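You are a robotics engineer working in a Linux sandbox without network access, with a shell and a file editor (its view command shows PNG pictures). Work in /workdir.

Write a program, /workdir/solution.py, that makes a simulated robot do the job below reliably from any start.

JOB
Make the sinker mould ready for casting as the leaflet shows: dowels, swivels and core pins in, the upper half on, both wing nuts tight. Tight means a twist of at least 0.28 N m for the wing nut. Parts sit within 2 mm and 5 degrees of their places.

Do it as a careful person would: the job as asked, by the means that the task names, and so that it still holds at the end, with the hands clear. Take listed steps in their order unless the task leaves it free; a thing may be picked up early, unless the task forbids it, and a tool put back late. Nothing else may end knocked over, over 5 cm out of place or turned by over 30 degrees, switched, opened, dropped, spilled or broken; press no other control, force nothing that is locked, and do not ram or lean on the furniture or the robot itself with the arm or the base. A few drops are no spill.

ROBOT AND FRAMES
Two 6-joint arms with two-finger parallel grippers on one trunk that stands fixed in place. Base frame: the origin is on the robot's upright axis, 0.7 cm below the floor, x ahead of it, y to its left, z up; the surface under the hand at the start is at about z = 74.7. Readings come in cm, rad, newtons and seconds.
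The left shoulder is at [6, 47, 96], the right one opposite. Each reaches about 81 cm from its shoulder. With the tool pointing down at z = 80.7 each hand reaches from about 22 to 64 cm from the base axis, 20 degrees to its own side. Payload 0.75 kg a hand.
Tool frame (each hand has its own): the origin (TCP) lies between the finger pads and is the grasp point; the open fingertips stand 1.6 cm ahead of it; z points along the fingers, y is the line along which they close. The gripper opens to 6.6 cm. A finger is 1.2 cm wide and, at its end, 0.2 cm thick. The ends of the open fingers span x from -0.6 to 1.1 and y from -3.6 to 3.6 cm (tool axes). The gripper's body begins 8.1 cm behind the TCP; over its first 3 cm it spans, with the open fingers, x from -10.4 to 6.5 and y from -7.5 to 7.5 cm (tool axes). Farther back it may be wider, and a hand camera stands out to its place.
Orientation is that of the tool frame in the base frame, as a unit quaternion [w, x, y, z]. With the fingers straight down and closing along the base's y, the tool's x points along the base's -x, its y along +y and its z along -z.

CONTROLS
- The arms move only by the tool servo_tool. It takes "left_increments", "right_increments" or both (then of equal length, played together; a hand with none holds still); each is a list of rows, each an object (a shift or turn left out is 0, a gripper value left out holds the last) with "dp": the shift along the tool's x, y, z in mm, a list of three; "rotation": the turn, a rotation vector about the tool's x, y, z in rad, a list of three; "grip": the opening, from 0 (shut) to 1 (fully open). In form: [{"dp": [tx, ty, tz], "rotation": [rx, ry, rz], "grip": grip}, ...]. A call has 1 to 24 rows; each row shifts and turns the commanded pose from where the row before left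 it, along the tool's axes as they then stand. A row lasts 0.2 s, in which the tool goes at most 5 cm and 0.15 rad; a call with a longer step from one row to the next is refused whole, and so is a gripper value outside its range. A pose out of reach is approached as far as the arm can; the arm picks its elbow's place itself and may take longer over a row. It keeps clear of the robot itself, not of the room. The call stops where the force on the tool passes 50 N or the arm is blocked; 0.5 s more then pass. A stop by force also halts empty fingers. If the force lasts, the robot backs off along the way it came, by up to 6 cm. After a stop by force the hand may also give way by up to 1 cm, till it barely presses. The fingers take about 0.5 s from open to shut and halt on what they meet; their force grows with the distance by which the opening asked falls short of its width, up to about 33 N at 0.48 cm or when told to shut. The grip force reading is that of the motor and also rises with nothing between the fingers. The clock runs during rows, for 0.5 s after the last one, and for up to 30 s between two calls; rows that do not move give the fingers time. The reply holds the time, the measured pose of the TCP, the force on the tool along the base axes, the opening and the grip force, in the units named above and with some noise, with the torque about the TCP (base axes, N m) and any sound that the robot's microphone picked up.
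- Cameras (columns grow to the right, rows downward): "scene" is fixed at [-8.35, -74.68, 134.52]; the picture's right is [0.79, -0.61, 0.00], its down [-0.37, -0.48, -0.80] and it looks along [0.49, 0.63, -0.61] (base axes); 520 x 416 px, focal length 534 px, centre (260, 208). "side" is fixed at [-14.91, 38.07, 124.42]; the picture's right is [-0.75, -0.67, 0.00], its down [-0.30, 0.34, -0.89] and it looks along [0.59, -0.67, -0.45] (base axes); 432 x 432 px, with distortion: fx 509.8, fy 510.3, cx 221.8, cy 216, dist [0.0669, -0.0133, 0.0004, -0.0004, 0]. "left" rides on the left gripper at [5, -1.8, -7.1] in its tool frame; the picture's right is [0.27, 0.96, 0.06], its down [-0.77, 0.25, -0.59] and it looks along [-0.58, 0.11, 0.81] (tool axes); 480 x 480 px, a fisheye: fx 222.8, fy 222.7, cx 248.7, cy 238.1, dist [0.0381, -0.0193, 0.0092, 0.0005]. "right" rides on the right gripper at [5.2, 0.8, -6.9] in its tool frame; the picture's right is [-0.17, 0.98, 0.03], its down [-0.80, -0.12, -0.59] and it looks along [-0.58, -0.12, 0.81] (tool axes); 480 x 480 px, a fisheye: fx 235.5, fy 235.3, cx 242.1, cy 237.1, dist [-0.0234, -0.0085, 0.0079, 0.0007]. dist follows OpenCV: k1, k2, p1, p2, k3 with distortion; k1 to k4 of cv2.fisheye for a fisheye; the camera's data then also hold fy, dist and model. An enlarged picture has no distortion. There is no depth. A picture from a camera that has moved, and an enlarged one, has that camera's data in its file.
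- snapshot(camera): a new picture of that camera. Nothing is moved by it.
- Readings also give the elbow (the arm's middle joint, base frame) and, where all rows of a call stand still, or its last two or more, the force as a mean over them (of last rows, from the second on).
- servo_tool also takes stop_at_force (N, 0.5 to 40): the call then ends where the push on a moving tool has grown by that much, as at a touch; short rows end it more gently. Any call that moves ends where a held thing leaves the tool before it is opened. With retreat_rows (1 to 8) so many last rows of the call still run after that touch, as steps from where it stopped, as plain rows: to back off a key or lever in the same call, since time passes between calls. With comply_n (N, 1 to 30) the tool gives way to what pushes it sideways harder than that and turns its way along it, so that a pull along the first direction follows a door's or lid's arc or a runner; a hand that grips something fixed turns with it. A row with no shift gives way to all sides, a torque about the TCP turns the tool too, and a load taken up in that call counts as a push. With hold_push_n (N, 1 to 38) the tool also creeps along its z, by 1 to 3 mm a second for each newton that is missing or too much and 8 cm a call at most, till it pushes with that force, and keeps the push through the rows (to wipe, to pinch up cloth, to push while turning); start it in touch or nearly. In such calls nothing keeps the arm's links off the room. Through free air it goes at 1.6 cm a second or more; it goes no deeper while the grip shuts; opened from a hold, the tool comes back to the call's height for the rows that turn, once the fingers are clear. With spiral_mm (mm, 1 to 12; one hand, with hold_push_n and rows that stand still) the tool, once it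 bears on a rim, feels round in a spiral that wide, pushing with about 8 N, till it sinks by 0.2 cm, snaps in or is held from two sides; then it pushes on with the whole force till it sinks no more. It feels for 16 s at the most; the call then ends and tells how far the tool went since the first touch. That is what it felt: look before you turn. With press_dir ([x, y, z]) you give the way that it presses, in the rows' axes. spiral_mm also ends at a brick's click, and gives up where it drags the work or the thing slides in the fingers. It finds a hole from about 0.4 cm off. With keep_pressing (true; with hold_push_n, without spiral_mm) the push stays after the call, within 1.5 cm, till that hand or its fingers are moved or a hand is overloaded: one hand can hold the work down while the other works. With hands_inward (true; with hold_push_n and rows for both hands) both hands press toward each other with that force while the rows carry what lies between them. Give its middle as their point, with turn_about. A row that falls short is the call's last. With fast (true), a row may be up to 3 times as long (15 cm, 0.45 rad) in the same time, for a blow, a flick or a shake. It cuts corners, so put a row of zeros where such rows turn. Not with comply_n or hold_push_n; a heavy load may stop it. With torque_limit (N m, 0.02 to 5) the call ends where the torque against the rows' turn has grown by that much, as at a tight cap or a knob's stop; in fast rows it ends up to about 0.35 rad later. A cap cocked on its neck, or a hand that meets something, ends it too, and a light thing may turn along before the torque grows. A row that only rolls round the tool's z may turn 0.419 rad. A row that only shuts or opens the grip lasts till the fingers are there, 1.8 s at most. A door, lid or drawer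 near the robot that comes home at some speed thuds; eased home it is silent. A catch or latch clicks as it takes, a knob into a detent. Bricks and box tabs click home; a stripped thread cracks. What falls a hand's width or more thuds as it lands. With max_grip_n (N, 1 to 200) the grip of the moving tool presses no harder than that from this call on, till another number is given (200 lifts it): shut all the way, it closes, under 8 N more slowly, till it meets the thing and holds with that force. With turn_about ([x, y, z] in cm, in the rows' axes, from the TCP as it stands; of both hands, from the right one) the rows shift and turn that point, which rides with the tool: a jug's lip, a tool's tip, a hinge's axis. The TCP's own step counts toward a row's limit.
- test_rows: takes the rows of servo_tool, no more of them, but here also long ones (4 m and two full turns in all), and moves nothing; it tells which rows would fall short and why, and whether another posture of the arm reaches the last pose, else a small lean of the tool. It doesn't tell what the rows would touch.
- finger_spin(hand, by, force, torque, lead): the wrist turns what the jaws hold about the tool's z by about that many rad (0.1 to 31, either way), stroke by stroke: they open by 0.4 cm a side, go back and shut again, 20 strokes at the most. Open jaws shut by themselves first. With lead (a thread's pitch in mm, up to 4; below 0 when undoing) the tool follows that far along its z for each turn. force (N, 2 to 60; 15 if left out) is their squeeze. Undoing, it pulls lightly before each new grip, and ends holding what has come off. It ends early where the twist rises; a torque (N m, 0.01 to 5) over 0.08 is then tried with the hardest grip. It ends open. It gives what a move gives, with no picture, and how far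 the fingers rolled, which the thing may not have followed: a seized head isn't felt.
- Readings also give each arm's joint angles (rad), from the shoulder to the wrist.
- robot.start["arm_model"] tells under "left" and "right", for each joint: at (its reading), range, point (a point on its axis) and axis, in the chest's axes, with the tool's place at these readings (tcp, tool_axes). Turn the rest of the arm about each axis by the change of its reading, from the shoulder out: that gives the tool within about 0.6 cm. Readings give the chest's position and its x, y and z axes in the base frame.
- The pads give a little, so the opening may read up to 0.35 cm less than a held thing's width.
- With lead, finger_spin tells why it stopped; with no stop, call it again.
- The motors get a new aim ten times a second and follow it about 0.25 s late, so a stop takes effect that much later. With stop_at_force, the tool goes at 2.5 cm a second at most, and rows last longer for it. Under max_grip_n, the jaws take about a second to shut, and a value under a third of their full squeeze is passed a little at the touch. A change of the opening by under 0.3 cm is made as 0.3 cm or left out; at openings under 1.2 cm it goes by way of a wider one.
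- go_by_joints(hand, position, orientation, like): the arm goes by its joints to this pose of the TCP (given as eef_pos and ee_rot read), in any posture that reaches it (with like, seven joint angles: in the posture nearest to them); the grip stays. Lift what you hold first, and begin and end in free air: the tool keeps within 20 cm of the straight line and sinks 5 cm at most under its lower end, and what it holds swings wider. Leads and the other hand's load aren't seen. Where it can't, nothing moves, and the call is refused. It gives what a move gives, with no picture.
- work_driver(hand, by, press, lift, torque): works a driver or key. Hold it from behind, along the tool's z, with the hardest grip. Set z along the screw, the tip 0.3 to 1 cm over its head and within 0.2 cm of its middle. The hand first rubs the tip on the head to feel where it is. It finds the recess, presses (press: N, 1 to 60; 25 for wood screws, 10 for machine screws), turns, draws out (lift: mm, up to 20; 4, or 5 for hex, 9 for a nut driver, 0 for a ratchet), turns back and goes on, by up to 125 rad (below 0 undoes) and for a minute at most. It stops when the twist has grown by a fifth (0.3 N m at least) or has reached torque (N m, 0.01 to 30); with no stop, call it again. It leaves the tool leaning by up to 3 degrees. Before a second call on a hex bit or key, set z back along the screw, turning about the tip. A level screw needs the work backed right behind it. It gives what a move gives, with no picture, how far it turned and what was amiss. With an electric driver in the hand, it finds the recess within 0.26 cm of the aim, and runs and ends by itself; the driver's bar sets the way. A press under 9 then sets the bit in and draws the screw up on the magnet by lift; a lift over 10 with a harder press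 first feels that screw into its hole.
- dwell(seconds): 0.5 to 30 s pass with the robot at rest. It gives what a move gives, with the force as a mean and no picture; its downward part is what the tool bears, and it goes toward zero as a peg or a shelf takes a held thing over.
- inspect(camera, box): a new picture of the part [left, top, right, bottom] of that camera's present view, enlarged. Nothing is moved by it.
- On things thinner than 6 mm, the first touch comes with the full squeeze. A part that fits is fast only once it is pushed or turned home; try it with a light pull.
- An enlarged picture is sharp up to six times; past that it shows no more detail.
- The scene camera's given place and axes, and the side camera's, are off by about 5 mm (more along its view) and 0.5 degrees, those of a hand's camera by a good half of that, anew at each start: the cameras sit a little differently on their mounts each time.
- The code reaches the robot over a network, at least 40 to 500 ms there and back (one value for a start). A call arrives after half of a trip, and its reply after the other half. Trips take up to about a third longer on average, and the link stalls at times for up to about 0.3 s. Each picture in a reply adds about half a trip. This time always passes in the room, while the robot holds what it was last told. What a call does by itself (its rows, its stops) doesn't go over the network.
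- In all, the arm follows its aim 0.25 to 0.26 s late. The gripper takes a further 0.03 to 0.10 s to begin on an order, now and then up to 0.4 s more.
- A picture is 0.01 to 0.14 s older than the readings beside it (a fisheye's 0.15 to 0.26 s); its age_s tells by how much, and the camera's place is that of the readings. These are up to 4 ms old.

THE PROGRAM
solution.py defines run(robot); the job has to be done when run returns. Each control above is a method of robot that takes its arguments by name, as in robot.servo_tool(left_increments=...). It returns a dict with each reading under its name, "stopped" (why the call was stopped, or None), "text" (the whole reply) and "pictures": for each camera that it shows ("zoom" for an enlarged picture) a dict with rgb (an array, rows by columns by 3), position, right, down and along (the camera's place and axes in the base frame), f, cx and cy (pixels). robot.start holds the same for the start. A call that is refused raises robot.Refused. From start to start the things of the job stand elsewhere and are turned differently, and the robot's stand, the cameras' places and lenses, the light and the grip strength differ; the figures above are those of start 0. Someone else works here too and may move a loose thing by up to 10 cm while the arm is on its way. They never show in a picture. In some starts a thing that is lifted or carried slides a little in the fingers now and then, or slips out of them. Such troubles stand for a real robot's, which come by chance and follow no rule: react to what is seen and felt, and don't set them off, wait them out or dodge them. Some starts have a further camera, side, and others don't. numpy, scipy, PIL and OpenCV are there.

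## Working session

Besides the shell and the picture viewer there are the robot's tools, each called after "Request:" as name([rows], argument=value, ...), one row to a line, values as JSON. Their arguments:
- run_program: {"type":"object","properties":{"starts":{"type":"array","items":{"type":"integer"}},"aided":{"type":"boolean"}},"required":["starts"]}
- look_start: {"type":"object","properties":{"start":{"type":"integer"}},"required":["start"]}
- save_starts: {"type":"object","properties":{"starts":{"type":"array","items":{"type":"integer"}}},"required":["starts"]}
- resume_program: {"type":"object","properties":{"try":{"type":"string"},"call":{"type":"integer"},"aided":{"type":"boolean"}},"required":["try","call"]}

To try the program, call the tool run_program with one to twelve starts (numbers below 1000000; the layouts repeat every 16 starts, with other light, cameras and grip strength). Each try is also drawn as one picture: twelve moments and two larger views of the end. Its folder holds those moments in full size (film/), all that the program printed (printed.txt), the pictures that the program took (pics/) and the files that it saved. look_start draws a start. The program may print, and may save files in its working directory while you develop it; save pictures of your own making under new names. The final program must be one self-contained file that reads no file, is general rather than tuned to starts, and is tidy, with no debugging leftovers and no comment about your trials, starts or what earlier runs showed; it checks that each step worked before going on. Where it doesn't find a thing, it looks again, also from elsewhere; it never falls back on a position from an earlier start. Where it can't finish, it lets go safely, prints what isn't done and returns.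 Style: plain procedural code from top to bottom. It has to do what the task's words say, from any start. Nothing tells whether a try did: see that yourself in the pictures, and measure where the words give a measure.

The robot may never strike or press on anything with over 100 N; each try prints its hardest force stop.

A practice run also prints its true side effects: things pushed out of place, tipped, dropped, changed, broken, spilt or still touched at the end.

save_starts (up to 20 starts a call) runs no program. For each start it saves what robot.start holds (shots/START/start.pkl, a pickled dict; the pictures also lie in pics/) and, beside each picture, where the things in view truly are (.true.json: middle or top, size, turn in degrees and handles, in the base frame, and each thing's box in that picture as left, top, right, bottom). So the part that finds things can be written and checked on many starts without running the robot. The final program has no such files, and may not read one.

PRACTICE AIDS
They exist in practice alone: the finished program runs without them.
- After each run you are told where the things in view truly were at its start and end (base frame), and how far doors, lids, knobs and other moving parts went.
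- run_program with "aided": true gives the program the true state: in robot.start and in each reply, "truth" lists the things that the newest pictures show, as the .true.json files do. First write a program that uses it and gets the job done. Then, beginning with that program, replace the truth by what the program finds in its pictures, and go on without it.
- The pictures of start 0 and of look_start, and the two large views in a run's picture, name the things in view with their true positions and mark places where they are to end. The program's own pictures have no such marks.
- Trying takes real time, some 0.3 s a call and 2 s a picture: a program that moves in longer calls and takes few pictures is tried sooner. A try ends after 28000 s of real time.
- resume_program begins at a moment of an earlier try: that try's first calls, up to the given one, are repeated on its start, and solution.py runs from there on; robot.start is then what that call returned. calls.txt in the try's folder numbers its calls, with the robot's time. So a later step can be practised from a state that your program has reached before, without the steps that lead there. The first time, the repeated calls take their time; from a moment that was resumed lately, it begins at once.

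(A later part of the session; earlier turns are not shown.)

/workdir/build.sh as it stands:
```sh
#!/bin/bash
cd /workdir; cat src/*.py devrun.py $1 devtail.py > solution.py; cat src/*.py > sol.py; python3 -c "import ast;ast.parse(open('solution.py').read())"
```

```bash
cd /workdir && cat src/a_head.py src/b_arm.py
```

```text
"""Make the sinker mould ready for casting.

Lengths are in cm and poses are 4 x 4 matrices.  The working frame is that of the lower mould half, which is screwed
to the bench: origin in the middle of its top face, x along it, y to its back, z up.  Both arms calibrate themselves
by looking at it.  Shapes are given at their nominal size; world.size is the measured factor on all of them.
"""
from contextlib import suppress
from types import SimpleNamespace

import cv2
import numpy as np
from scipy.optimize import least_squares, linear_sum_assignment
from scipy.spatial.transform import Rotation

BENCH, PLATE, STUD_TOP, LID = -2.76, -2.2, 3.13, 1.8    # nominal heights of bench, base plate, studs and upper half
CLUTTER = 1.5                                           # how high other things on the bench are taken to be
DOWEL_TOP = 1.6                                         # nominal height of a dowel that is home
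JAW, TIP = 6.6, 1.6                                     # widest opening; the fingertips' place along the tool
FIRST_TURN, TIGHT = 1., .55                             # rad that start a wing nut on its thread; N m that it is given
RELAY = 1.3                                             # effort of putting a part down and taking it anew
UP = np.array([0., 0., 1.])

world = SimpleNamespace()
inv = np.linalg.inv
norm = np.linalg.norm


class Trouble(Exception):
    """A step did not work out, and may be tried again."""


class Stuck(Exception):
    """The job cannot go on."""


# ---------------------------------------------------------------- poses

def rot(vector):
    return Rotation.from_rotvec(vector).as_matrix()


def rotvec(matrix):
    return Rotation.from_matrix(matrix[..., :3, :3]).as_rotvec()


def frame(place=(0, 0, 0), turn=(0, 0, 0)):
    """Pose (or poses) from a place and a rotation vector."""
    place, turn = np.broadcast_arrays(np.asarray(place, float), np.asarray(turn, float))
    pose = np.zeros(place.shape[:-1] + (4, 4))
    pose[..., :3, :3], pose[..., :3, 3], pose[..., 3, 3] = rot(turn.copy()), place, 1
    return pose


def spin(axis, angle):
    """Turn (or turns) about the x, y or z axis."""
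    return frame(turn=np.multiply.outer(angle, np.eye(3)[axis]))


def raised(pose, height):
    return frame(UP * height) @ pose


def apply(pose, points):
    return np.asarray(points) @ pose[:3, :3].T + pose[:3, 3]


def unit(vector):
    return vector / (norm(vector, axis=-1, keepdims=True) + 1e-12)


def yaw_of(pose):
    return np.arctan2(pose[1, 0], pose[0, 0])


def offset(pose, goal):
    """Shift and turn, in outer axes, that take a pose to the goal."""
    return np.r_[goal[:3, 3] - pose[:3, 3], rotvec(goal[:3, :3] @ pose[:3, :3].T)]


def nudged(pose, change):
    out = frame(turn=change[3:]) @ pose
    out[:3, 3] = pose[:3, 3] + change[:3]
    return out


def grid(*axes):
    return np.stack(np.meshgrid(*axes, indexing='ij'), -1).reshape(-1, len(axes)).astype(float)


# ---------------------------------------------------------------- arms

SLACK = np.array([1.5, 12, 5.5, 2.3, 2.5, 2]) / 1000    # half the band in which friction holds each joint, rad
STIFFNESS = np.array([45, 280, 250, 130, 130, 10])      # N m per rad
JOINT_LOW = np.array([-2.9, -1.7, .52, -1.5, .35, -2.92])
JOINT_HIGH = np.array([2.9, 1.2, 2.6, 1.5, 2.12, 2.92])


def read_pose(reply, hand):
    pose = frame(reply[hand + '_eef_pos'])
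    pose[:3, :3] = Rotation.from_quat(np.roll(reply[hand + '_ee_rot'], -1)).as_matrix()
    return pose


def camera_pose(picture):
    pose = frame(picture['position'])
    pose[:3, :3] = rot(rotvec(np.array([picture['right'], picture['down'], picture['along']]).T))
    return pose


def make_arm(start, hand):
    model, lens = start['arm_model'][hand], start['pictures'][hand]
    shoulder, elbow, wrist = np.array(model['point'])[[1, 3, 5]]
    outward = np.cross(model['axis'][1], UP)
    arm = SimpleNamespace(
        hand=hand, sign=np.sign(model['axis'][0][2]), shoulder=shoulder + start['chest position'],
        links=(norm(elbow - shoulder), norm(wrist - elbow), norm(model['tcp'] - wrist)),
        crank=np.arctan2((elbow - shoulder) @ outward, (elbow - shoulder)[2]) - model['at'][1],
        lens=lens, mount=inv(read_pose(start, hand)) @ camera_pose(lens),
        zero=np.zeros(6), base=np.eye(4), mount_error=np.eye(4), sightings=[], heading=np.zeros(6), opening=JAW,
        lead=np.zeros(6), tare=0., held=None, focus=np.eye(4))
    arm.aim = joints_for(arm, read_pose(start, hand))
    return arm


def forward(arm, joints):
    """Tool pose (or poses) in the robot's base frame."""
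    q = np.moveaxis(joints, -1, 0)
    upper, fore, tool = (frame(UP * length) for length in arm.links)
    return (frame(arm.shoulder) @ spin(2, arm.sign * q[0]) @ spin(1, q[1] + arm.crank) @ upper
            @ spin(1, q[2] - arm.crank) @ fore @ spin(2, arm.sign * q[3]) @ spin(1, q[4])
            @ spin(2, arm.sign * q[5]) @ tool)


def joints_for(arm, pose):
    """Joint angles for a tool pose (or poses) in the base frame; the arm is straight where it is too short."""
    upper, fore, tool = arm.links
    wrist = pose[..., :3, 3] - tool * pose[..., :3, 2] - arm.shoulder
    swing = np.arctan2(wrist[..., 1], wrist[..., 0])
    bend = np.arccos(np.clip(((wrist ** 2).sum(-1) - upper ** 2 - fore ** 2) / (2 * upper * fore), -1, 1))
    lean = (np.arctan2(norm(wrist[..., :2], axis=-1), wrist[..., 2])
            - np.arctan2(fore * np.sin(bend), upper + fore * np.cos(bend)))
    rest = spin(1, -lean - bend) @ spin(2, -swing) @ pose
    return np.stack([arm.sign * swing, lean - arm.crank, bend + arm.crank,
                     arm.sign * np.arctan2(rest[..., 1, 2], rest[..., 0, 2]), np.arccos(np.clip(rest[..., 2, 2], -1, 1)),
                     arm.sign * np.arctan2(rest[..., 2, 1], -rest[..., 2, 0])], -1)


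def tool_at(arm, joints):
    """True tool pose at these joint readings."""
    return arm.base @ forward(arm, joints + arm.zero)


def solve(arm, pose):
    """Joint readings at which the tool truly has this pose."""
    return joints_for(arm, inv(arm.base) @ pose) - arm.zero


def leeway(joints):
    """How far the joints are from their limits; below zero is out of reach."""
    return np.minimum(joints - JOINT_LOW, JOINT_HIGH - joints).min(-1)


def joints_now(arm):
    return np.delete(world.reply[arm.hand + '_joint angles'], 2)


def correction(arm):
    """Takes poses as the robot reads them to true ones."""
    return tool_at(arm, joints_now(arm)) @ inv(forward(arm, joints_now(arm)))


def tool_now(arm):
    return correction(arm) @ read_pose(world.reply, arm.hand)


def gap_now(arm):
    return world.reply[arm.hand + '_finger_gap']


def bearing(arm):
    """The upward force on the tool."""
    return world.reply[arm.hand + '_wrist_force'][2] - arm.tare


def jacobian(arm, focus):
    joints = joints_now(arm)
    here = tool_at(arm, joints) @ focus
    return np.array([offset(here, there) for there in tool_at(arm, joints + 1e-4 * np.eye(6)) @ focus]).T / 1e-4


def play(arm, aims, may_stall=False, **options):
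    """Command one set of joint angles a row.  Tells whether the robot stopped short in a harmless way."""
    for first in range(0, len(aims), 24):
        path = np.vstack([arm.aim, aims[first:first + 24]])
        poses = forward(arm, path)
        rows = [{'dp': (step[:3, 3] * 10).tolist(), 'rotation': rotvec(step).tolist(), 'grip': arm.opening / JAW}
                for step in inv(poses[:-1]) @ poses[1:]]
        world.reply = world.robot.servo_tool(**{arm.hand + '_increments': rows}, **options)
        arm.aim, reason = path[-1], world.reply['stopped'] or ''
        if reason or 'out of reach' in world.reply['text']: print('STOP', reason, [l for l in world.reply['text'].split('\n') if 'reach' in l])  #DEV
        if reason:
            arm.aim, arm.heading, arm.lead = joints_now(arm), np.zeros(6), np.zeros(6)
            if ('blocked' in reason or 'limit' in reason) and not may_stall or 'left the tool' in reason and arm.held:
                raise Trouble(reason)
            return True
    return False


def follow(arm, way, pace=3.5, rest=0, **options):
    """Move the joints through the readings in `way`, with a soft start and end.  A joint is commanded ahead by its
    friction while it is to move, and to the middle of its friction band while it is to stand.  What it trails by
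    beyond that is noted whenever the tool is in free air."""
    way = np.vstack([joints_now(arm), way])
    fine = np.vstack([way[0]] + [np.linspace(a, b, 9)[1:] for a, b in zip(way, way[1:])])
    poses = forward(arm, fine + arm.lead)
    steps = inv(poses[:-1]) @ poses[1:]
    rows = np.r_[0, np.cumsum(np.maximum(norm(steps[:, :3, 3], axis=1) / pace, norm(rotvec(steps), axis=1) / .1))]
    speed = np.r_[.4, np.ones(int(rows[-1] + .2)), .4] if rows[-1] > .4 else np.ones(1)
    marks = np.cumsum(speed) / speed.sum() * rows[-1]
    joints = np.array([np.interp(marks, rows, column) for column in fine.T]).T
    headings = np.clip(np.diff(joints, axis=0, prepend=way[:1]) / 1e-3, -1, 1)
    aims, arm.heading = joints + arm.lead + headings * SLACK, headings[-1]
    stopped = play(arm, np.r_[aims, aims[[-1] * rest]], **options)
    if abs(bearing(arm)) < 3.5 or tool_now(arm)[2, 3] > 8:
        arm.lead = arm.aim - joints_now(arm) - arm.heading * SLACK
    return stopped


def glide(arm, goal, pace=1.5, rest=0, **options):
    """Move the tool in a straight line, as far as the joints go."""
    here = tool_now(arm)
    way = np.array([solve(arm, nudged(here, offset(here, goal) * part)) for part in np.linspace(0, 1, 7)])
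    return follow(arm, np.clip(way[1:] + joints_now(arm) - way[0], JOINT_LOW - .07, JOINT_HIGH + .05), pace, rest, **options)


def nudge(arm, error, allowed, focus):
    """Work off a small error of the pose with the wrist, and with no more of the sticky big joints than needed."""
    slope, wanted, weights = jacobian(arm, focus) / allowed[:, None], error / allowed, np.array([8, 8, 1, 1, 1, 1])
    for free in sorted(grid(*[[0, 1]] * 3, *[[1]] * 3), key=sum):
        change = np.linalg.lstsq(slope * free * weights[:, None], wanted * weights, rcond=1e-9)[0]
        if abs(wanted - slope @ change).max() < .9:
            break
    follow(arm, np.maximum(joints_now(arm) + .7 * change, JOINT_LOW - .1))


def settle(arm, goal, across, height, tilt=.02, yaw=.02, focus=np.eye(4), tries=14):
    """Correct the pose of `focus`, a frame that rides with the tool, until it is this near the goal.  A tool that
    bears on something goes no lower."""
    allowed = np.array([across, across, height, tilt, tilt, yaw])
    for attempt in range(tries):
        error = offset(tool_now(arm) @ focus, goal)
        if bearing(arm) > 7:
            error[2] = max(error[2], .08 * (bearing(arm) - 7))
        print('   settle', error[:3], np.degrees(error[3:]).round(1), bearing(arm))  #DEV
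        if max(norm(error[:2]) / across, *abs(error / allowed)) < 1 + .05 * attempt:
            return True
        nudge(arm, error, allowed, focus)
    return False


def give(arm, force, focus):
    """How far the joints have to be commanded on for `focus` to push with this force (or forces)."""
    return force @ jacobian(arm, focus)[:3] / 100 / STIFFNESS


def press(arm, goal, force, focus):
    """Aim `focus` at the goal and press it straight down.  Gives its pose; the push stays on."""
    joints = joints_now(arm) + solve(arm, goal @ inv(focus)) - solve(arm, tool_now(arm)) + arm.lead
    extra = give(arm, -force * UP, focus)
    aim = np.minimum(joints + extra + np.clip(extra, -SLACK, SLACK), JOINT_HIGH + arm.lead + .015)
    play(arm, np.linspace(arm.aim, aim, 4 + int(abs(force - bearing(arm)) / 3))[1:], may_stall=True)
    print('   press', force, offset(goal, tool_now(arm) @ focus)[:3], (tool_now(arm) @ focus)[2, 3].round(3), world.reply[arm.hand + '_wrist_force'])  #DEV
    return tool_now(arm) @ focus


def sway(arm, force, focus):
    """Add a level push to and fro to the one that is on, so that what is pressed does not wedge."""
    pushes = np.outer(force * np.sin(np.linspace(0, 2 * np.pi, 25)[1:]), unit(outward(arm, tool_now(arm)[:3, 3])))
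    print('   sway', (tool_now(arm) @ focus)[:3, 3], world.reply[arm.hand + '_wrist_force'])  #DEV
    return play(arm, arm.aim + give(arm, pushes, focus), may_stall=True)


def ease(arm):
    """Take off any push."""
    arm.heading = np.zeros(6)
    play(arm, np.linspace(arm.aim, joints_now(arm) + arm.lead, 5)[1:])


def rub(arm, goals, force, focus, pace=.12):
    """Take `focus` through these poses while it presses down."""
    way = joints_now(arm) + solve(arm, goals @ inv(focus)) - solve(arm, tool_now(arm))
    follow(arm, np.minimum(way + give(arm, -force * UP, focus), JOINT_HIGH), pace)
    print('   rub', offset(goals[-1], tool_now(arm) @ focus), (tool_now(arm) @ focus)[2, 3].round(3), world.reply[arm.hand + '_wrist_force'])  #DEV


def roll(arm, angle, pace=.4, **options):
    """Turn the tool about its z, with the last joint alone."""
    parts = np.linspace(0, 1, 2 + int(abs(angle) / pace))[1:]
    return play(arm, arm.aim + np.outer(parts, [0, 0, 0, 0, 0, arm.sign * angle]), **options)


def set_jaws(arm, opening):
    arm.opening = float(np.clip(opening, 0, JAW))
    play(arm, arm.aim[None])
```

```bash
cd /workdir && ./build.sh x0.py && cp -r src bak/src_036 && cat src/j_hands.py src/l_main.py
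```

```text
# ---------------------------------------------------------------- taking a part and carrying it

def backed(tool, distance):
    """The tool pose drawn back upward, in the plane of its pads."""
    return frame(unit(UP - tool[:3, 1] * tool[2, 1]) * distance) @ tool


def lift(arm, height):
    goal = backed(tool_now(arm), height)
    for _ in range(3):
        if tool_now(arm)[2, 3] < goal[2, 3] - .3 * height:
            glide(arm, goal, rest=1)


def heave(arm, way, height):
    """Raise the upper half until the tool is this high.  The stretched arm can hold and lower it but not lift it, so it
    is drawn nearer until it comes up."""
    start = tool_now(arm)[2, 3]
    arm.tare = -5 * world.size ** 3
    for attempt in range(14):
        arm.lead = np.array([0, -.024, -.008, 0, 0, 0])
        glide(arm, frame(.8 * UP + 1.5 * min(attempt, 1) * way) @ tool_now(arm), rest=1, may_stall=True)
        print('  heave', tool_now(arm)[2, 3] - start, height - start, arm.aim - joints_now(arm))  #DEV
        if tool_now(arm)[2, 3] > start + (1.3 if attempt else .7):
            away = outward(arm, tool_now(arm)[:3, 3])
            high = frame(-np.clip(norm(away) / 2 - 20, 0, 4) * unit(away)) @ tool_now(arm)
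            high[2, 3] = height
            glide(arm, high, rest=1, may_stall=True)
            if tool_now(arm)[2, 3] > .3 * start + .7 * height:
                return
    glide(arm, raised(tool_now(arm), start - tool_now(arm)[2, 3]), .5)
    raise Trouble('the upper half does not come up')


def grasp(part, leg):
    """Look at a part from close by and shut the fingers on it."""
    arm, kind, relation = leg.arm, part.kind, inv(part.pose) @ leg.start
    make_way(arm)
    arm.opening = JAW
    travel(arm, solve(arm, backed(leg.start, 5)), 1)
    there = still_there(arm, part, kind.detail, 1.5, .45)
    if there:
        glide(arm, backed(part.pose @ relation, 2.4), rest=1)
        there = still_there(arm, part, kind.detail, .6, .35)
    if not there:
        forget(part)
        raise Trouble(f'the {kind.name} is not where it was')
    tool = part.pose @ relation
    set_jaws(arm, leg.opening)
    settle(arm, backed(tool, 2.2), .15, .5, .03, .03, tries=6)
    glide(arm, backed(tool, .1), 1)
    settle(arm, tool, .09, .08, tries=8)
    error = inv(tool) @ tool_now(arm)
    if norm(error[:3, 3]) < .5:
        set_jaws(arm, 0)
    print(' gripped', gap_now(arm), round(leg.width, 2), error[:3, 3], offset(tool, tool_now(arm)))  #DEV
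    if arm.opening or not max(.05, leg.width - .4) < gap_now(arm) < leg.width + .3:
        world.failed.append(leg.start)
        raise Trouble(f'the fingers missed the {kind.name}')
    arm.held, arm.focus = part, inv(leg.hold @ frame(error[:3, 3] * [1, 0, 1], rotvec(error) * [0, 1, 0]))
    part.pose = tool @ inv(leg.hold)


def held_pose(arm):
    return tool_now(arm) @ arm.focus


def unhidden(arm, focus):
    """The outline of the held part, less what is behind the fingers."""
    def outline(eye):
        edge = arm.held.kind.detail(eye)
        rays = edge[:, None, :3] + unit(eye - edge[:, None, :3]) * np.arange(.1, 6, .15)[:, None]
        x, y, z = np.moveaxis(apply(focus, rays * world.size), -1, 0)
        depth, thick = TIP - z, abs(y) - gap_now(arm) / 2
        return edge[~((depth > 0) & (abs(x - .35 + .13 * depth) < .52 + .33 * depth) & (thick > .08) & (thick < .2 + .47 * depth)).any(1)]
    outline.__name__ = arm.held.kind.detail.__name__  #DEV
    return outline


def hold_in(view, arm, tool):
    """How a picture shows the part in the fingers, and how surely; it may have slid down in them or turned."""
    changes = grid([0, .25, .5, .8, -.2], [0, -.25, .25], [0, -.15, .15, -.3, .3])
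    doubts = (changes != 0) @ [.05, .08, .08] + abs(changes) @ [.1, 0, .2] + .03 * (changes[:, 0] < 0)
    best, counts = (0., arm.focus), []
    for index in np.argsort(doubts):
        if best[0] < .94 - doubts[index]:
            down, aside, tilt = changes[index] * [1, 1, .2 if arm.held.kind is world.lid else 1]
            guess = raised(tool @ nudged(arm.focus, np.array([aside, 0, 0, 0, tilt, 0])), -down)
            outline = unhidden(arm, inv(tool) @ guess)
            pose, share = fit([view], outline, guess, [.08, .06, .06, .03, .06, .04], axes=tool)
            counts.append(in_view(view, trace(view, outline, pose)[1]).sum() + 1)
            if not index: world.share0 = share  #DEV
            best = max(best, (share * counts[-1] / counts[0] - doubts[index], inv(tool) @ pose), key=lambda option: option[0])
    return best


def check_hold(arm):
    """Look how the part sits in the fingers."""
    kind = arm.held.kind
    if gap_now(arm) < .05:
        raise Trouble(f'the {kind.name} has slipped out')
    view = look(arm, corners(kind, held_pose(arm), .6), past_fingers=False)
    world.robot.note(guess=view.n, pose=held_pose(arm))  #DEV
    share, focus = hold_in(view, arm, tool_now(arm))
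    print(' held', offset(arm.focus, focus), round(world.share0, 2), round(share, 2), gap_now(arm), 'w', offset(held_pose(arm), tool_now(arm) @ focus)[:3], tru(arm.held, tool_now(arm) @ focus, view))  #DEV
    world.robot.note(fit=view.n, outline=kind.detail.__name__, pose=tool_now(arm) @ focus, share=share + 1)  #DEV
    if share < .36:
        raise Trouble(f'the {kind.name} sits badly in the fingers')
    arm.focus = focus


def mould_here(arm):
    """Where the mould shows from the arm's present posture."""
    view = look(arm, MOULD_CORNERS[4:] * world.size)
    for solid in arm.held.kind.solids if arm.held else []:
        cover(view, apply(held_pose(arm), solid))
    pose, share = fit([view], closed_outline if floor(UP) else mould_outline, np.eye(4), [.15, .15, .1, .005, .005, .005],
                      (8, 5, 3, 2, 2))
    print(' mould', offset(np.eye(4), pose), round(share, 2))  #DEV
    return pose if share > .6 else np.eye(4)


def carry(arm, pose, pace=1.5):
    glide(arm, pose @ inv(arm.focus), pace)


def way_over(arm, pose):
    """Tool poses that take the held part to this pose, no higher than need be over what is on the bench.  For the
    heavy upper half, no stretch of the way is uphill."""
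    heavy, heights = arm.held.kind is world.lid, np.arange(20, -5, -.5)
    poses = tool_at(arm, np.linspace(joints_now(arm), solve(arm, pose @ inv(arm.focus)), 33))
    points = swept(poses, np.r_[hand(gap_now(arm), (0, 1.5, 3, 6)), apply(arm.focus, bulk(arm.held.kind))[::1 + heavy]])
    boxes = obstacles(arm, arm.held) + [box(np.eye(4), [-99, -99, -9], [99, 99, (BENCH + CLUTTER) * world.size])]
    room = distances(points[:, None] + (heights - poses[:, 2, 3:])[..., None, None] * UP, boxes).min(2)
    needed = heights[np.argmax(room < 1.2 + 1.3 * heavy, axis=1)] + .5
    needed[[0, -1]] = poses[[0, -1], 2, 3]
    apart = norm(poses[:, None, :2, 3] - poses[:, :2, 3], axis=2)
    needed = (needed - .6 * np.maximum(apart - 1.5, 0)).max(1)
    poses[:, 2, 3] = np.maximum.accumulate(needed[::-1])[::-1] if heavy else needed
    return np.r_[poses, [pose @ inv(arm.focus)]]


def convey(arm, pose):
    way = np.clip(solve(arm, way_over(arm, pose)), JOINT_LOW - .1, JOINT_HIGH + .05)
    print(' convey', tool_at(arm, way)[::3, 2, 3].round(1))  #DEV
    arm.aim, arm.lead = arm.aim - arm.lead, np.zeros(6)
    if follow(arm, way, 2, 1):
        raise Trouble(f'the {arm.held.kind.name} has met something')


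def let_go(arm, wider):
    arm.held.pose, arm.held, arm.tare = held_pose(arm), None, 0.
    set_jaws(arm, gap_now(arm) + wider)
    lift(arm, 3.5)


def set_down(arm, pose):
    """Lower the held part onto the bench."""
    part = arm.held
    carry(arm, raised(pose, .6))
    carry(arm, raised(pose, -.05), .3)
    settle(arm, raised(pose, -.03), .5, .08, .04, .1, arm.focus, 5)
    let_go(arm, 1.2)
    part.pose = frame(offset(pose, part.pose)[:3] * [1, 1, 0]) @ pose


# ---------------------------------------------------------------- the job

# For each kind: how high over its seat it is brought, how it is put in, and how it is finished and checked.
STEPS = {'dowel': (3.6, put_dowel, drive_home), 'swivel': (2.6, lay_in, sits), 'core pin': (3, lay_in, sits),
         'upper half': (6, put_lid, closed), 'wing nut': (2, put_nut, tighten)}


def seat_under(kind, pose):
    """The empty seat at which a part with this pose is, if any."""
    return next((seat for seat in empty_seats(kind)
                 if norm(offset(seat, pose)[:2]) < .7 and pose[2, 3] < STUD_TOP * world.size), None)


def put_back(arm):
    """Put the held part down where it came from; or where it is, if it is nearly down or on the studs."""
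    part, here = arm.held, held_pose(arm)[:3, 3]
    if here[2] < floor(here) + part.kind.rests[0][2, 3] + (STUD_TOP if part.kind is world.lid else 1.3):
        let_go(arm, 1)
    else:
        convey(arm, raised(part.pose, 3))
        set_down(arm, part.pose)


def recover():
    """After a mishap: take off any push, put back what is still held and get the hands clear."""
    for arm in world.arms:
        if arm.held and gap_now(arm) > .05:
            with suppress(Trouble):
                ease(arm)
                put_back(arm)
        if arm.held:
            arm.held.pose = held_pose(arm)
            forget(arm.held)
        arm.held, arm.tare = None, 0.
        if tool_now(arm)[2, 3] < 8:
            with suppress(Trouble):
                ease(arm)
                set_jaws(arm, gap_now(arm) + 1)
                lift(arm, 4)


def bring(part, seat, aside=False):
    """Take a part to its seat, or one leg of the way there."""
    kind, leg = part.kind, plan(part, seat, aside)
    arm, goal = leg.arm, raised(leg.end @ inv(leg.hold), -kind.drop * leg.final)
    height, put, _ = STEPS[kind.name] if leg.final else (3, set_down, None)
    grasp(part, leg)
    if kind is world.lid:
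        heave(arm, draw_in(arm, part, part.pose)[1], way_over(arm, raised(goal, height))[0, 2, 3] + 1)
    else:
        lift(arm, 3)
    check_hold(arm)
    convey(arm, raised(goal, height))
    check_hold(arm)
    put(arm, mould_here(arm) @ goal if leg.final and kind is not world.lid else goal)


def hemmed_in(kind):
    """A part for a later step that would be hard to take once this kind is in place."""
    others = [part for part in world.parts if part.seat is None and part.kind is not kind and norm(part.pose[:2, 3]) < 25]
    now = [taking(part, part.pose)[2].min() for part in others]
    real = world.parts
    world.parts = [part for part in real if part.kind is not kind] + [SimpleNamespace(kind=kind, pose=seat) for seat in kind.seats]
    later = [taking(part, part.pose)[2].min() for part in others]
    world.parts = real
    return next((part for part, before, after in zip(others, now, later) if after > before + 2), None)


def advance(kind):
    """Do the next thing toward having all parts of this kind in place."""
    if missing(kind):
        survey(world.last_seen, True)
    if not loose(kind):
        raise Stuck(f'no loose {kind.name} is to be seen')
    for part in loose(kind):
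        seat = seat_under(kind, part.pose)
        if seat is not None and STEPS[kind.name][2](arms_for(seat[:3, 3])[0], part, seat):
            part.seat, part.pose = seat, part.pose if kind is world.nut else seat
            return
    for inner in (world.swivel, world.pin) if kind is world.lid else ():
        for part in world.parts:
            part.seat = None if part.kind is inner else part.seat
        fill(inner)
    hemmed = hemmed_in(kind)
    if hemmed:
        bring(hemmed, hemmed.kind.seats[0], aside=True)
    else:
        bring(*pair_up(kind))


def fill(kind):
    """Put all parts of one kind in place."""
    for _ in range(10 + 6 * len(kind.seats)):
        if not empty_seats(kind):
            return
        checkpoint(kind.name[:3])  #DEV
        try:
            advance(kind)
        except Trouble as trouble:
            print('TROUBLE', trouble)  #DEV
            recover()
    raise Stuck(f'not every {kind.name} is in place')


def prepare():
    find_mould()
    for arm in sorted(world.arms, key=lambda arm: norm(tool_now(arm)[:3, 3])):
        calibrate(arm)
    make_kinds()
    find_leaflet()
    world.last_seen = np.array([6., -6, 0])
    checkpoint('cal')  #DEV
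    survey(world.last_seen, False)


def run(robot):
    begin(robot)
    try:
        prepare()
        for kind in world.kinds:
            fill(kind)
        print('The mould is ready for casting.')
    except (Trouble, Stuck) as trouble:
        print('Not done:', trouble)
    for arm in world.arms:
        arm.opening = JAW
        park(arm)
```

```bash
cd /workdir && cat src/k_put.py; cat x0.py devrun.py devtail.py
```

```text
# ---------------------------------------------------------------- putting each kind of part in its place

def leaning(arm, point, tip, bend):
    """A pose for `tip` at this point, with the tool leaning outward just enough to leave the elbow bent."""
    away = outward(arm, point)
    for tilt in np.radians(np.arange(4, 50, 2)):
        pose = frame(point) @ spin(2, np.arctan2(away[1], away[0])) @ spin(1, np.pi - tilt)
        if solve(arm, raised(pose, 2) @ inv(tip))[2] > bend and solve(arm, pose @ inv(tip))[1] < 1.85 - bend:
            break
    return pose


def at_height(goal, pose):
    return raised(goal, pose[2, 3] - goal[2, 3])


def feel_in(arm, goal, end, depth, force):
    """Sink the held part's `end` into a hole or onto a stud, to this depth or force.  Where it lands on the rim, lift
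    it and try a little aside."""
    for aside in np.r_[np.zeros((2, 3)), ring(np.zeros(3), .13)[::4], ring(np.zeros(3), .22)[1::3]]:
        aim, focus = frame(aside) @ goal, arm.focus @ end
        glide(arm, raised(aim, .6) @ inv(focus))
        settle(arm, raised(aim, .3), .07, .2, .02, .1, focus)
        glide(arm, raised(aim, -.1) @ inv(focus), .4)
        for height in (-.15, -.45):
            settle(arm, raised(aim, height), .07, .12, .03, .1, focus, 4)
        for push in range(4, force + 4, 3):
            sunk = goal[2, 3] - (tool_now(arm) @ focus)[2, 3]
            if sunk > depth or push > force or bearing(arm) > (force if sunk > .15 else 13):
                break
            press(arm, raised(aim, -sunk - .1), push, focus)
        if sunk > .24:
            return
        ease(arm)
        lift(arm, 2.2)
        check_hold(arm)
    raise Trouble(f'the {arm.held.kind.name} does not go in')


def push_down(arm, top):
    """Push a dowel down with the shut fingertips until it sinks no more, unless they slide off it."""
    tip = frame([.5, 0, TIP])
    aim = leaning(arm, top, tip, .82)
    arm.opening = 0
    travel(arm, solve(arm, raised(aim, 1.5) @ inv(tip)))
    glide(arm, raised(aim, .6) @ inv(tip))
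    settle(arm, raised(aim, .5), .09, .25, .03, .1, tip)
    glide(arm, raised(aim, -.1) @ inv(tip), .4)
    force = 8
    for _ in range(12):
        before = tool_now(arm) @ tip
        now = press(arm, raised(at_height(aim, before), -.05), force, tip)
        if norm(offset(now, aim)[:2]) > .5 or not 1.1 < now[2, 3] < top[2] + .6:
            break
        if bearing(arm) > 27:
            firm = bearing(arm) > 35
            if sway(arm, 7, tip) or firm and (tool_now(arm) @ tip)[2, 3] > before[2, 3] - .05:
                break
        force = min(force + np.clip(.5 * (38 - bearing(arm)), -2, 12 if force < 28 else 3), 46)
    ease(arm)
    lift(arm, 3)


def side_view(arm, points, slanted):
    """A picture of these points, taken along the mould and placed by the mould itself."""
    any(go_look(arm, points.mean(0), distance, slanted, True) for distance in (19, 25, 32))
    mould, view = mould_here(arm), look(arm, points)
    view.pose = inv(mould) @ view.pose
    world.robot.note(view=view.n, pose=view.pose, size=world.size, hand=arm.hand, by='side')  #DEV
    return view


def put_dowel(arm, goal):
    """Start a dowel in its hole with the fingers round it."""
    feel_in(arm, goal, frame(-UP * 1.5 * world.size * np.sign(goal[2, 2])), .9, 20)
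    ease(arm)
    let_go(arm, 1)


def dowel_top(arm, hole, slants):
    """Look from above and from the side where the top of a dowel stands over its hole; None if none shows."""
    views, half = [side_view(arm, grid([-1, 1], [-1, 1], [0, 3]) + hole, slanted) for slanted in slants], 1.5 * world.size * UP
    first, _ = spot(views[0], dowel_top_outline, [frame(hole + .5 * UP)], .55, .05, [.2, .2, .01, .01, .01, .01])
    tops = [cast(views[0], apply(first, half), height) for height in np.arange(1.4, 3, .15)]
    pose, share = max((fit(views, dowel_top_outline, frame(top, np.cross(UP, unit(top - hole))) @ frame(-half),
                           [.1, .1, .3, .04, .04, .01]) for top in tops), key=lambda found: found[1])
    print(' top', apply(pose, half) - hole, round(share, 2), (apply(pose, half)[2] - DOWEL_TOP * world.size).round(2), tru(SimpleNamespace(kind=world.dowel), pose, views[1]))  #DEV
    return apply(pose, half) if share > .45 else None


def drive_home(arm, part, seat):
    """Push a dowel that stands in its hole until it is seen to be home."""
    for attempt in range(5):
        tops = (dowel_top(arm, seat[:3, 3], slants) for slants in ((.1, .8), (.25, .65), (0, .5)))
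        top = next((top for top in tops if top is not None), None)
        if top is None:
            forget(part)
            break
        if attempt and top[2] < DOWEL_TOP * world.size + .08 + .02 * attempt:
            return True
        push_down(arm, top)
    raise Trouble('the dowel is not home')


def lay_in(arm, goal):
    """Lay a swivel or a core pin into its groove, as deep as the fingers may go.  A pin comes down with its handle
    well in front of the mould's edge."""
    front = np.array([0, -1., 0]) * (arm.held.kind is world.pin)
    ahead, aim, boxes = frame(.33 * front) @ goal, frame(.06 * front) @ goal, obstacles(arm, arm.held)
    for attempt in range(4):
        if attempt:
            ease(arm)
            lift(arm, 2.5)
            check_hold(arm)
        tips = apply(aim @ inv(arm.focus), hand(gap_now(arm) + .2, (0, .5, 1), 3))
        drop = next((height for height in np.arange(0, .5, .04) if distances(tips + UP * height, boxes).min() > .03), .5)
        carry(arm, raised(ahead, 1.1))
        settle(arm, raised(ahead, .85), .07, .15, .02, .012, arm.focus)
        carry(arm, raised(ahead, .6 * drop), .4)
        if settle(arm, raised(aim, .05 + drop), .07, .1, .03, .02, arm.focus):
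            break
    print(' release', offset(goal, held_pose(arm)), drop)  #DEV
    let_go(arm, .7)


def sits(arm, part, seat):
    """Look whether a swivel or a core pin sits in its groove.  One that is not to be seen near it is forgotten."""
    kind = part.kind
    view = side_view(arm, corners(kind, seat, 1.2), .5)
    rolls = spin(1, np.array([0, -.3, .3] if kind is world.swivel else [0]))
    guesses = (turned_in_place(seat, np.arange(-20, 21, 4))[:, None] @ rolls).reshape(-1, 4, 4)
    part.pose, share = spot(view, kind.detail, guesses, 1.2, .06, [.3, .3, .01, .01, .3 if kind is world.swivel else .01, .1], 5)
    error = offset(seat, part.pose)
    print(' sits', kind.name, error, round(share, 2), tru(part, part.pose, view))  #DEV
    if share < .45 or not has_colour(view, kind, part.pose):
        forget(part)
        raise Trouble(f'the {kind.name} is not in its groove')
    aside = abs(corners(kind, part.pose) - corners(kind, seat))[:, 0].max()
    return aside < .22 and abs(error[1]) < .15 and abs(error[4]) < .16


def put_lid(arm, goal):
    """Lower the upper half over studs and dowels.  Where it comes to rest on them, rub it to and fro until it drops."""
    top = STUD_TOP * world.size
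    arm.tare += bearing(arm)
    carry(arm, raised(goal, top + .8))
    check_hold(arm)
    settle(arm, raised(goal, top + .3), .07, .25, .008, .005, arm.focus, 8)
    rubs = 0
    for _ in range(30):
        height = held_pose(arm)[2, 3]
        carry(arm, raised(goal, height - .5), .3)
        print('  down', offset(goal, held_pose(arm)), F(arm))  #DEV
        if bearing(arm) > 3.5 and held_pose(arm)[2, 3] > height - .25:
            height = held_pose(arm)[2, 3]
            if height < .25 or height < .8 and rubs > 8:
                break
            stroke = apply(spin(2, np.pi / 2 * rubs + np.pi / 4 * (rubs // 2)), [.3 + .02 * rubs, 0, 0])
            rub(arm, frame(np.outer([1, -1, 1, -1, 0], stroke)) @ raised(goal, height), 3, arm.focus)
            check_hold(arm)
            rubs += 1
    ease(arm)
    let_go(arm, 1.5)


def closed(arm, part, seat):
    """Look whether the upper half is down on the lower one."""
    go_look(arm, UP, 26, .6)
    part.pose, share = fit([look(arm, corners(world.lid, seat, 1))], lid_outline, part.pose, [.1, .1, .3, .05, .05, .02])
    print(' lid', offset(seat, part.pose), round(share, 2))  #DEV
    if share < .6 or part.pose[2, 3] > .2:
        raise Trouble('the upper half is not down')
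    return True


def put_nut(arm, goal):
    """Set a wing nut on its stud and start it on the thread."""
    feel_in(arm, goal, np.eye(4), .45, 8)
    turn = at_height(goal, held_pose(arm)) @ spin(2, -np.linspace(0, 2 * FIRST_TURN, 17))
    efforts = effort(arm, arm.held, raised(turn, .4) @ inv(arm.focus), np.full(17, gap_now(arm) + .6))
    rub(arm, turn[:max(8, np.minimum.accumulate(efforts < 2).sum())], 2, arm.focus, 1)
    ease(arm)
    let_go(arm, 1)


def see_nut(arm, part, stud):
    """Look how a wing nut stands on its stud."""
    place = [*stud[:2], part.pose[2, 3]]
    view = look(arm, grid([-2.2, 2.2], [-2.2, 2.2], [-.5, 2.3]) + place)
    pose, share = spot(view, nut_outline, frame(place) @ headings(180, 6), .4, .08, [.06, .06, .3, .01, .01, .2])
    print(' nut', pose[:3, 3] - [*stud[:2], 0], round(np.degrees(yaw_of(pose))), round(share, 2))  #DEV
    if share > .45:
        part.pose = frame([*stud[:2], max((pose[2, 3] + place[2]) / 2, LID * world.size)], UP * yaw_of(pose))
    return share > .45


def twist_now(arm, stud):
    """The torque with which the hand turns about this stud, clockwise from above."""
    force, moment = (arm.base[:3, :3] @ world.reply[arm.hand + name] for name in ('_wrist_force', '_moment'))
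    return (moment + np.cross(tool_now(arm)[:3, 3] - stud, force) / 100)[2]


def tighten(arm, part, seat):
    """Run a wing nut down, half a turn a stroke, with the jaws loosely astride its wings, so that the tool may lean.
    Tells whether it came tight, rather than spinning on top of the thread."""
    stud, hub = seat[:3, 3], frame([0, 0, TIP - .4])
    aim = leaning(arm, stud + UP, hub, .65)

    def posture(height):
        joints = solve(arm, raised(aim, part.pose[2, 3] + 1.1 * world.size + height - aim[2, 3]) @ inv(hub))
        return np.r_[joints[:5], joints_now(arm)[5]]

    make_way(arm)
    arm.opening = 2.15 * world.size
    travel(arm, posture(2.6), 1)
    for stroke in range(30):
        if not see_nut(arm, part, stud):
            roll(arm, -np.sign(arm.sign * joints_now(arm)[5]))
            if not see_nut(arm, part, stud):
                forget(part)
                raise Trouble('the wing nut is not on its stud')
        if stroke > 6 and part.pose[2, 3] > stud[2] - .6:
            return False
        wing, angle = tool_now(arm)[:3, :3].T @ part.pose[:3, 0], arm.sign * joints_now(arm)[5]
        start = (angle + np.arctan2(wing[1], wing[0]) + 2.9) % np.pi - 2.9
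        roll(arm, start - angle)
        follow(arm, np.array([posture(1.3), posture(0)]), 1)
        settle(arm, tool_at(arm, posture(0)) @ hub, .25, .22, .05, .2, hub, 5)
        resists = roll(arm, 2.9 - start, torque_limit=.2) or twist_now(arm, stud) > .2
        print('  rolled', round(start, 2), joints_now(arm)[5], offset(tool_at(arm, posture(0)) @ hub, tool_now(arm) @ hub)[:3], F(arm), gap_now(arm))  #DEV
        while resists and twist_now(arm, stud) < TIGHT and arm.sign * arm.aim[5] < 2.85:
            roll(arm, .15, .05)
            print('  twist', joints_now(arm)[5], offset(tool_at(arm, posture(0)) @ hub, tool_now(arm) @ hub)[:3], F(arm), round(twist_now(arm, stud), 2), gap_now(arm))  #DEV
        tight = twist_now(arm, stud) >= TIGHT
        if roll(arm, -.7):
            roll(arm, -.2)
        follow(arm, np.array([posture(1.3), posture(2.6)]), 1.5, 1)
        if tight and part.pose[2, 3] < LID * world.size + .25:
            return True
        part.pose[2, 3] -= .06
    raise Trouble('the wing nut does not come tight')



# ---- development wrapper
import sys as _sys; _sys.path.insert(0,'/workdir')
import dev as _dev, pickle as _pk, time as _time
np.set_printoptions(precision=3,suppress=True,linewidth=200)
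cv2.setNumThreads(1)
_look=look
def look(arm,points,margin=0.,past_fingers=True):
    v=_look(arm,points,margin,past_fingers); v.n=world.robot.n; t=world.robot.last.get('truth'); v.truth=t.get('things') if isinstance(t,dict) else t
    world.robot.note(view=v.n,pose=v.pose,size=world.size,hand=arm.hand,tool=tool_now(arm),gap=gap_now(arm),dist=norm(np.mean(points,0)-v.pose[:3,3]),base=arm.base,by=_sys._getframe(1).f_code.co_name,tag=getattr(world,'tag',None))
    return v
def state():
    d={k:v for k,v in world.__dict__.items() if k not in ('robot','reply','kinds','dowel','swivel','pin','lid','nut','parts')}
    d['saved']=[dict(p.__dict__,kind=p.kind.name,seat=None if p.seat is None else [s is p.seat for s in p.kind.seats].index(True)) for p in world.parts]
    d['arms']=[SimpleNamespace(**dict(a.__dict__,held=None if a.held is None else [p is a.held for p in world.parts].index(True))) for a in world.arms]
    d['n0']=world.robot.n+getattr(world,"n0",0); d['mark']=world.reply['time_s'],world.reply['left_eef_pos'],world.reply['right_eef_pos']
    return d
def checkpoint(name):
    _pk.dump(state(),open(f'ck_{world.robot.n+getattr(world,"n0",0)}_{name}.pkl','wb'))
def true_frame():
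    A,B=[inv(a.base) for a in world.arms]
    return frame((A[:3,3]+B[:3,3])/2,UP*np.mean([yaw_of(inv(a.base)) for a in world.arms]))
def truth0():
    import lib0,json,glob
    i=world.layout if hasattr(world,"layout") else lib0.which(world.robot); seen={}
    for f in glob.glob(f'/workdir/shots/{i}/pics/*.true.json'):
        for t in json.load(open(f))['things']: seen[t['name'],tuple(t['centre'])]=t
    W=true_frame(); W[2,3]=min(t['foot_top_z'][0] for t in seen.values())+2.8*world.size
    return [(t['name'],inv(W)@frame(t['centre'],UP*np.radians(t['yaw']))) for t in seen.values()]
_print=print
def print(*a):
    if str(a[0]).startswith(('The mould','Not done')): _print(*a)
    _print(f'[{world.robot.n+getattr(world,"n0",0)}]' if hasattr(world,'robot') else '',*a,file=open('out.txt','a'))
def restore(robot,run=None):
    import glob
    best=[]
    for f in glob.glob('/workdir/runs/%s*/ck_*.pkl'%(run or '')):
        d=_pk.load(open(f,'rb'))
        if 'mark' in d: best.append((abs(np.subtract(d['mark'][1:],[robot.start['left_eef_pos'],robot.start['right_eef_pos']])).max()+.02*abs(d['mark'][0]-robot.start['time_s']),f,d))
    e,f,d=min(best,key=lambda b:b[0]); assert e<.6,(e,f)
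    world.__dict__.update(d,robot=robot,reply=robot.start); world.layout=int(f.split('_start')[1].split('/')[0])%16; print('restored',f,round(e,2))
    make_kinds(); world.parts=[SimpleNamespace(**dict(p,kind=[k for k in world.kinds if k.name==p['kind']][0])) for p in d['saved']]
    for p in world.parts: p.seat=None if p.seat is None else p.kind.seats[p.seat]
    for a in world.arms: a.held=None if a.held is None else world.parts[a.held]
_fit=fit
def fit(views,outline,*a,**k):
    r=_fit(views,outline,*a,**k)
    if _sys._getframe(1).f_code.co_name not in ('spot','<listcomp>'): world.robot.note(fit=views[-1].n,outline=outline.__name__,pose=r[0],share=r[1])
    return r
_spot=spot
def spot(view,outline,*a,**k):
    r=_spot(view,outline,*a,**k); world.robot.note(fit=view.n,outline=outline.__name__,pose=r[0],share=r[1]); return r
def F(arm): return np.r_[world.reply[arm.hand+'_wrist_force'],world.reply[arm.hand+'_moment']]
def tau(arm):
    J=jacobian(arm,np.eye(4)); J[:3]/=100; R=arm.base[:3,:3]; f=F(arm); return J.T@np.r_[R@f[:3],R@f[3:]]
def rep(arm,t):
    T=tool_now(arm); print(t,'r %.1f z %.2f'%(norm((T[:3,3]-apply(arm.base,arm.shoulder))[:2]),T[2,3]),joints_now(arm),'aim-q',((arm.aim-joints_now(arm))*1000).round(),'tau',tau(arm).round(2),F(arm)[:3],gap_now(arm))
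def tru(part,pose,view):
    t=getattr(view,'truth',None)
    if not t: return ''
    key={'upper half':'upper mould'}.get(part.kind.name,part.kind.name+(' pin' if part.kind.name=='dowel' else ''))
    p=apply(true_frame(),pose[:3,3]); c=[x for x in t if key in x['name']]
    if not c: return ''
    x=min(c,key=lambda x:norm(np.subtract(x['centre'],p))); return 'T',x['centre'],x['yaw'],x.get('tilt')

_run=run
def run(robot):
    import traceback; t=_time.time()
    try: _run(_dev.Rec(robot))
    except SystemError: _print("CUT")
    except Exception: print(traceback.format_exc()); _print('CRASH',traceback.format_exc()[-300:])
    print('real',round(_time.time()-t),'cpu',round(_time.process_time()))
```

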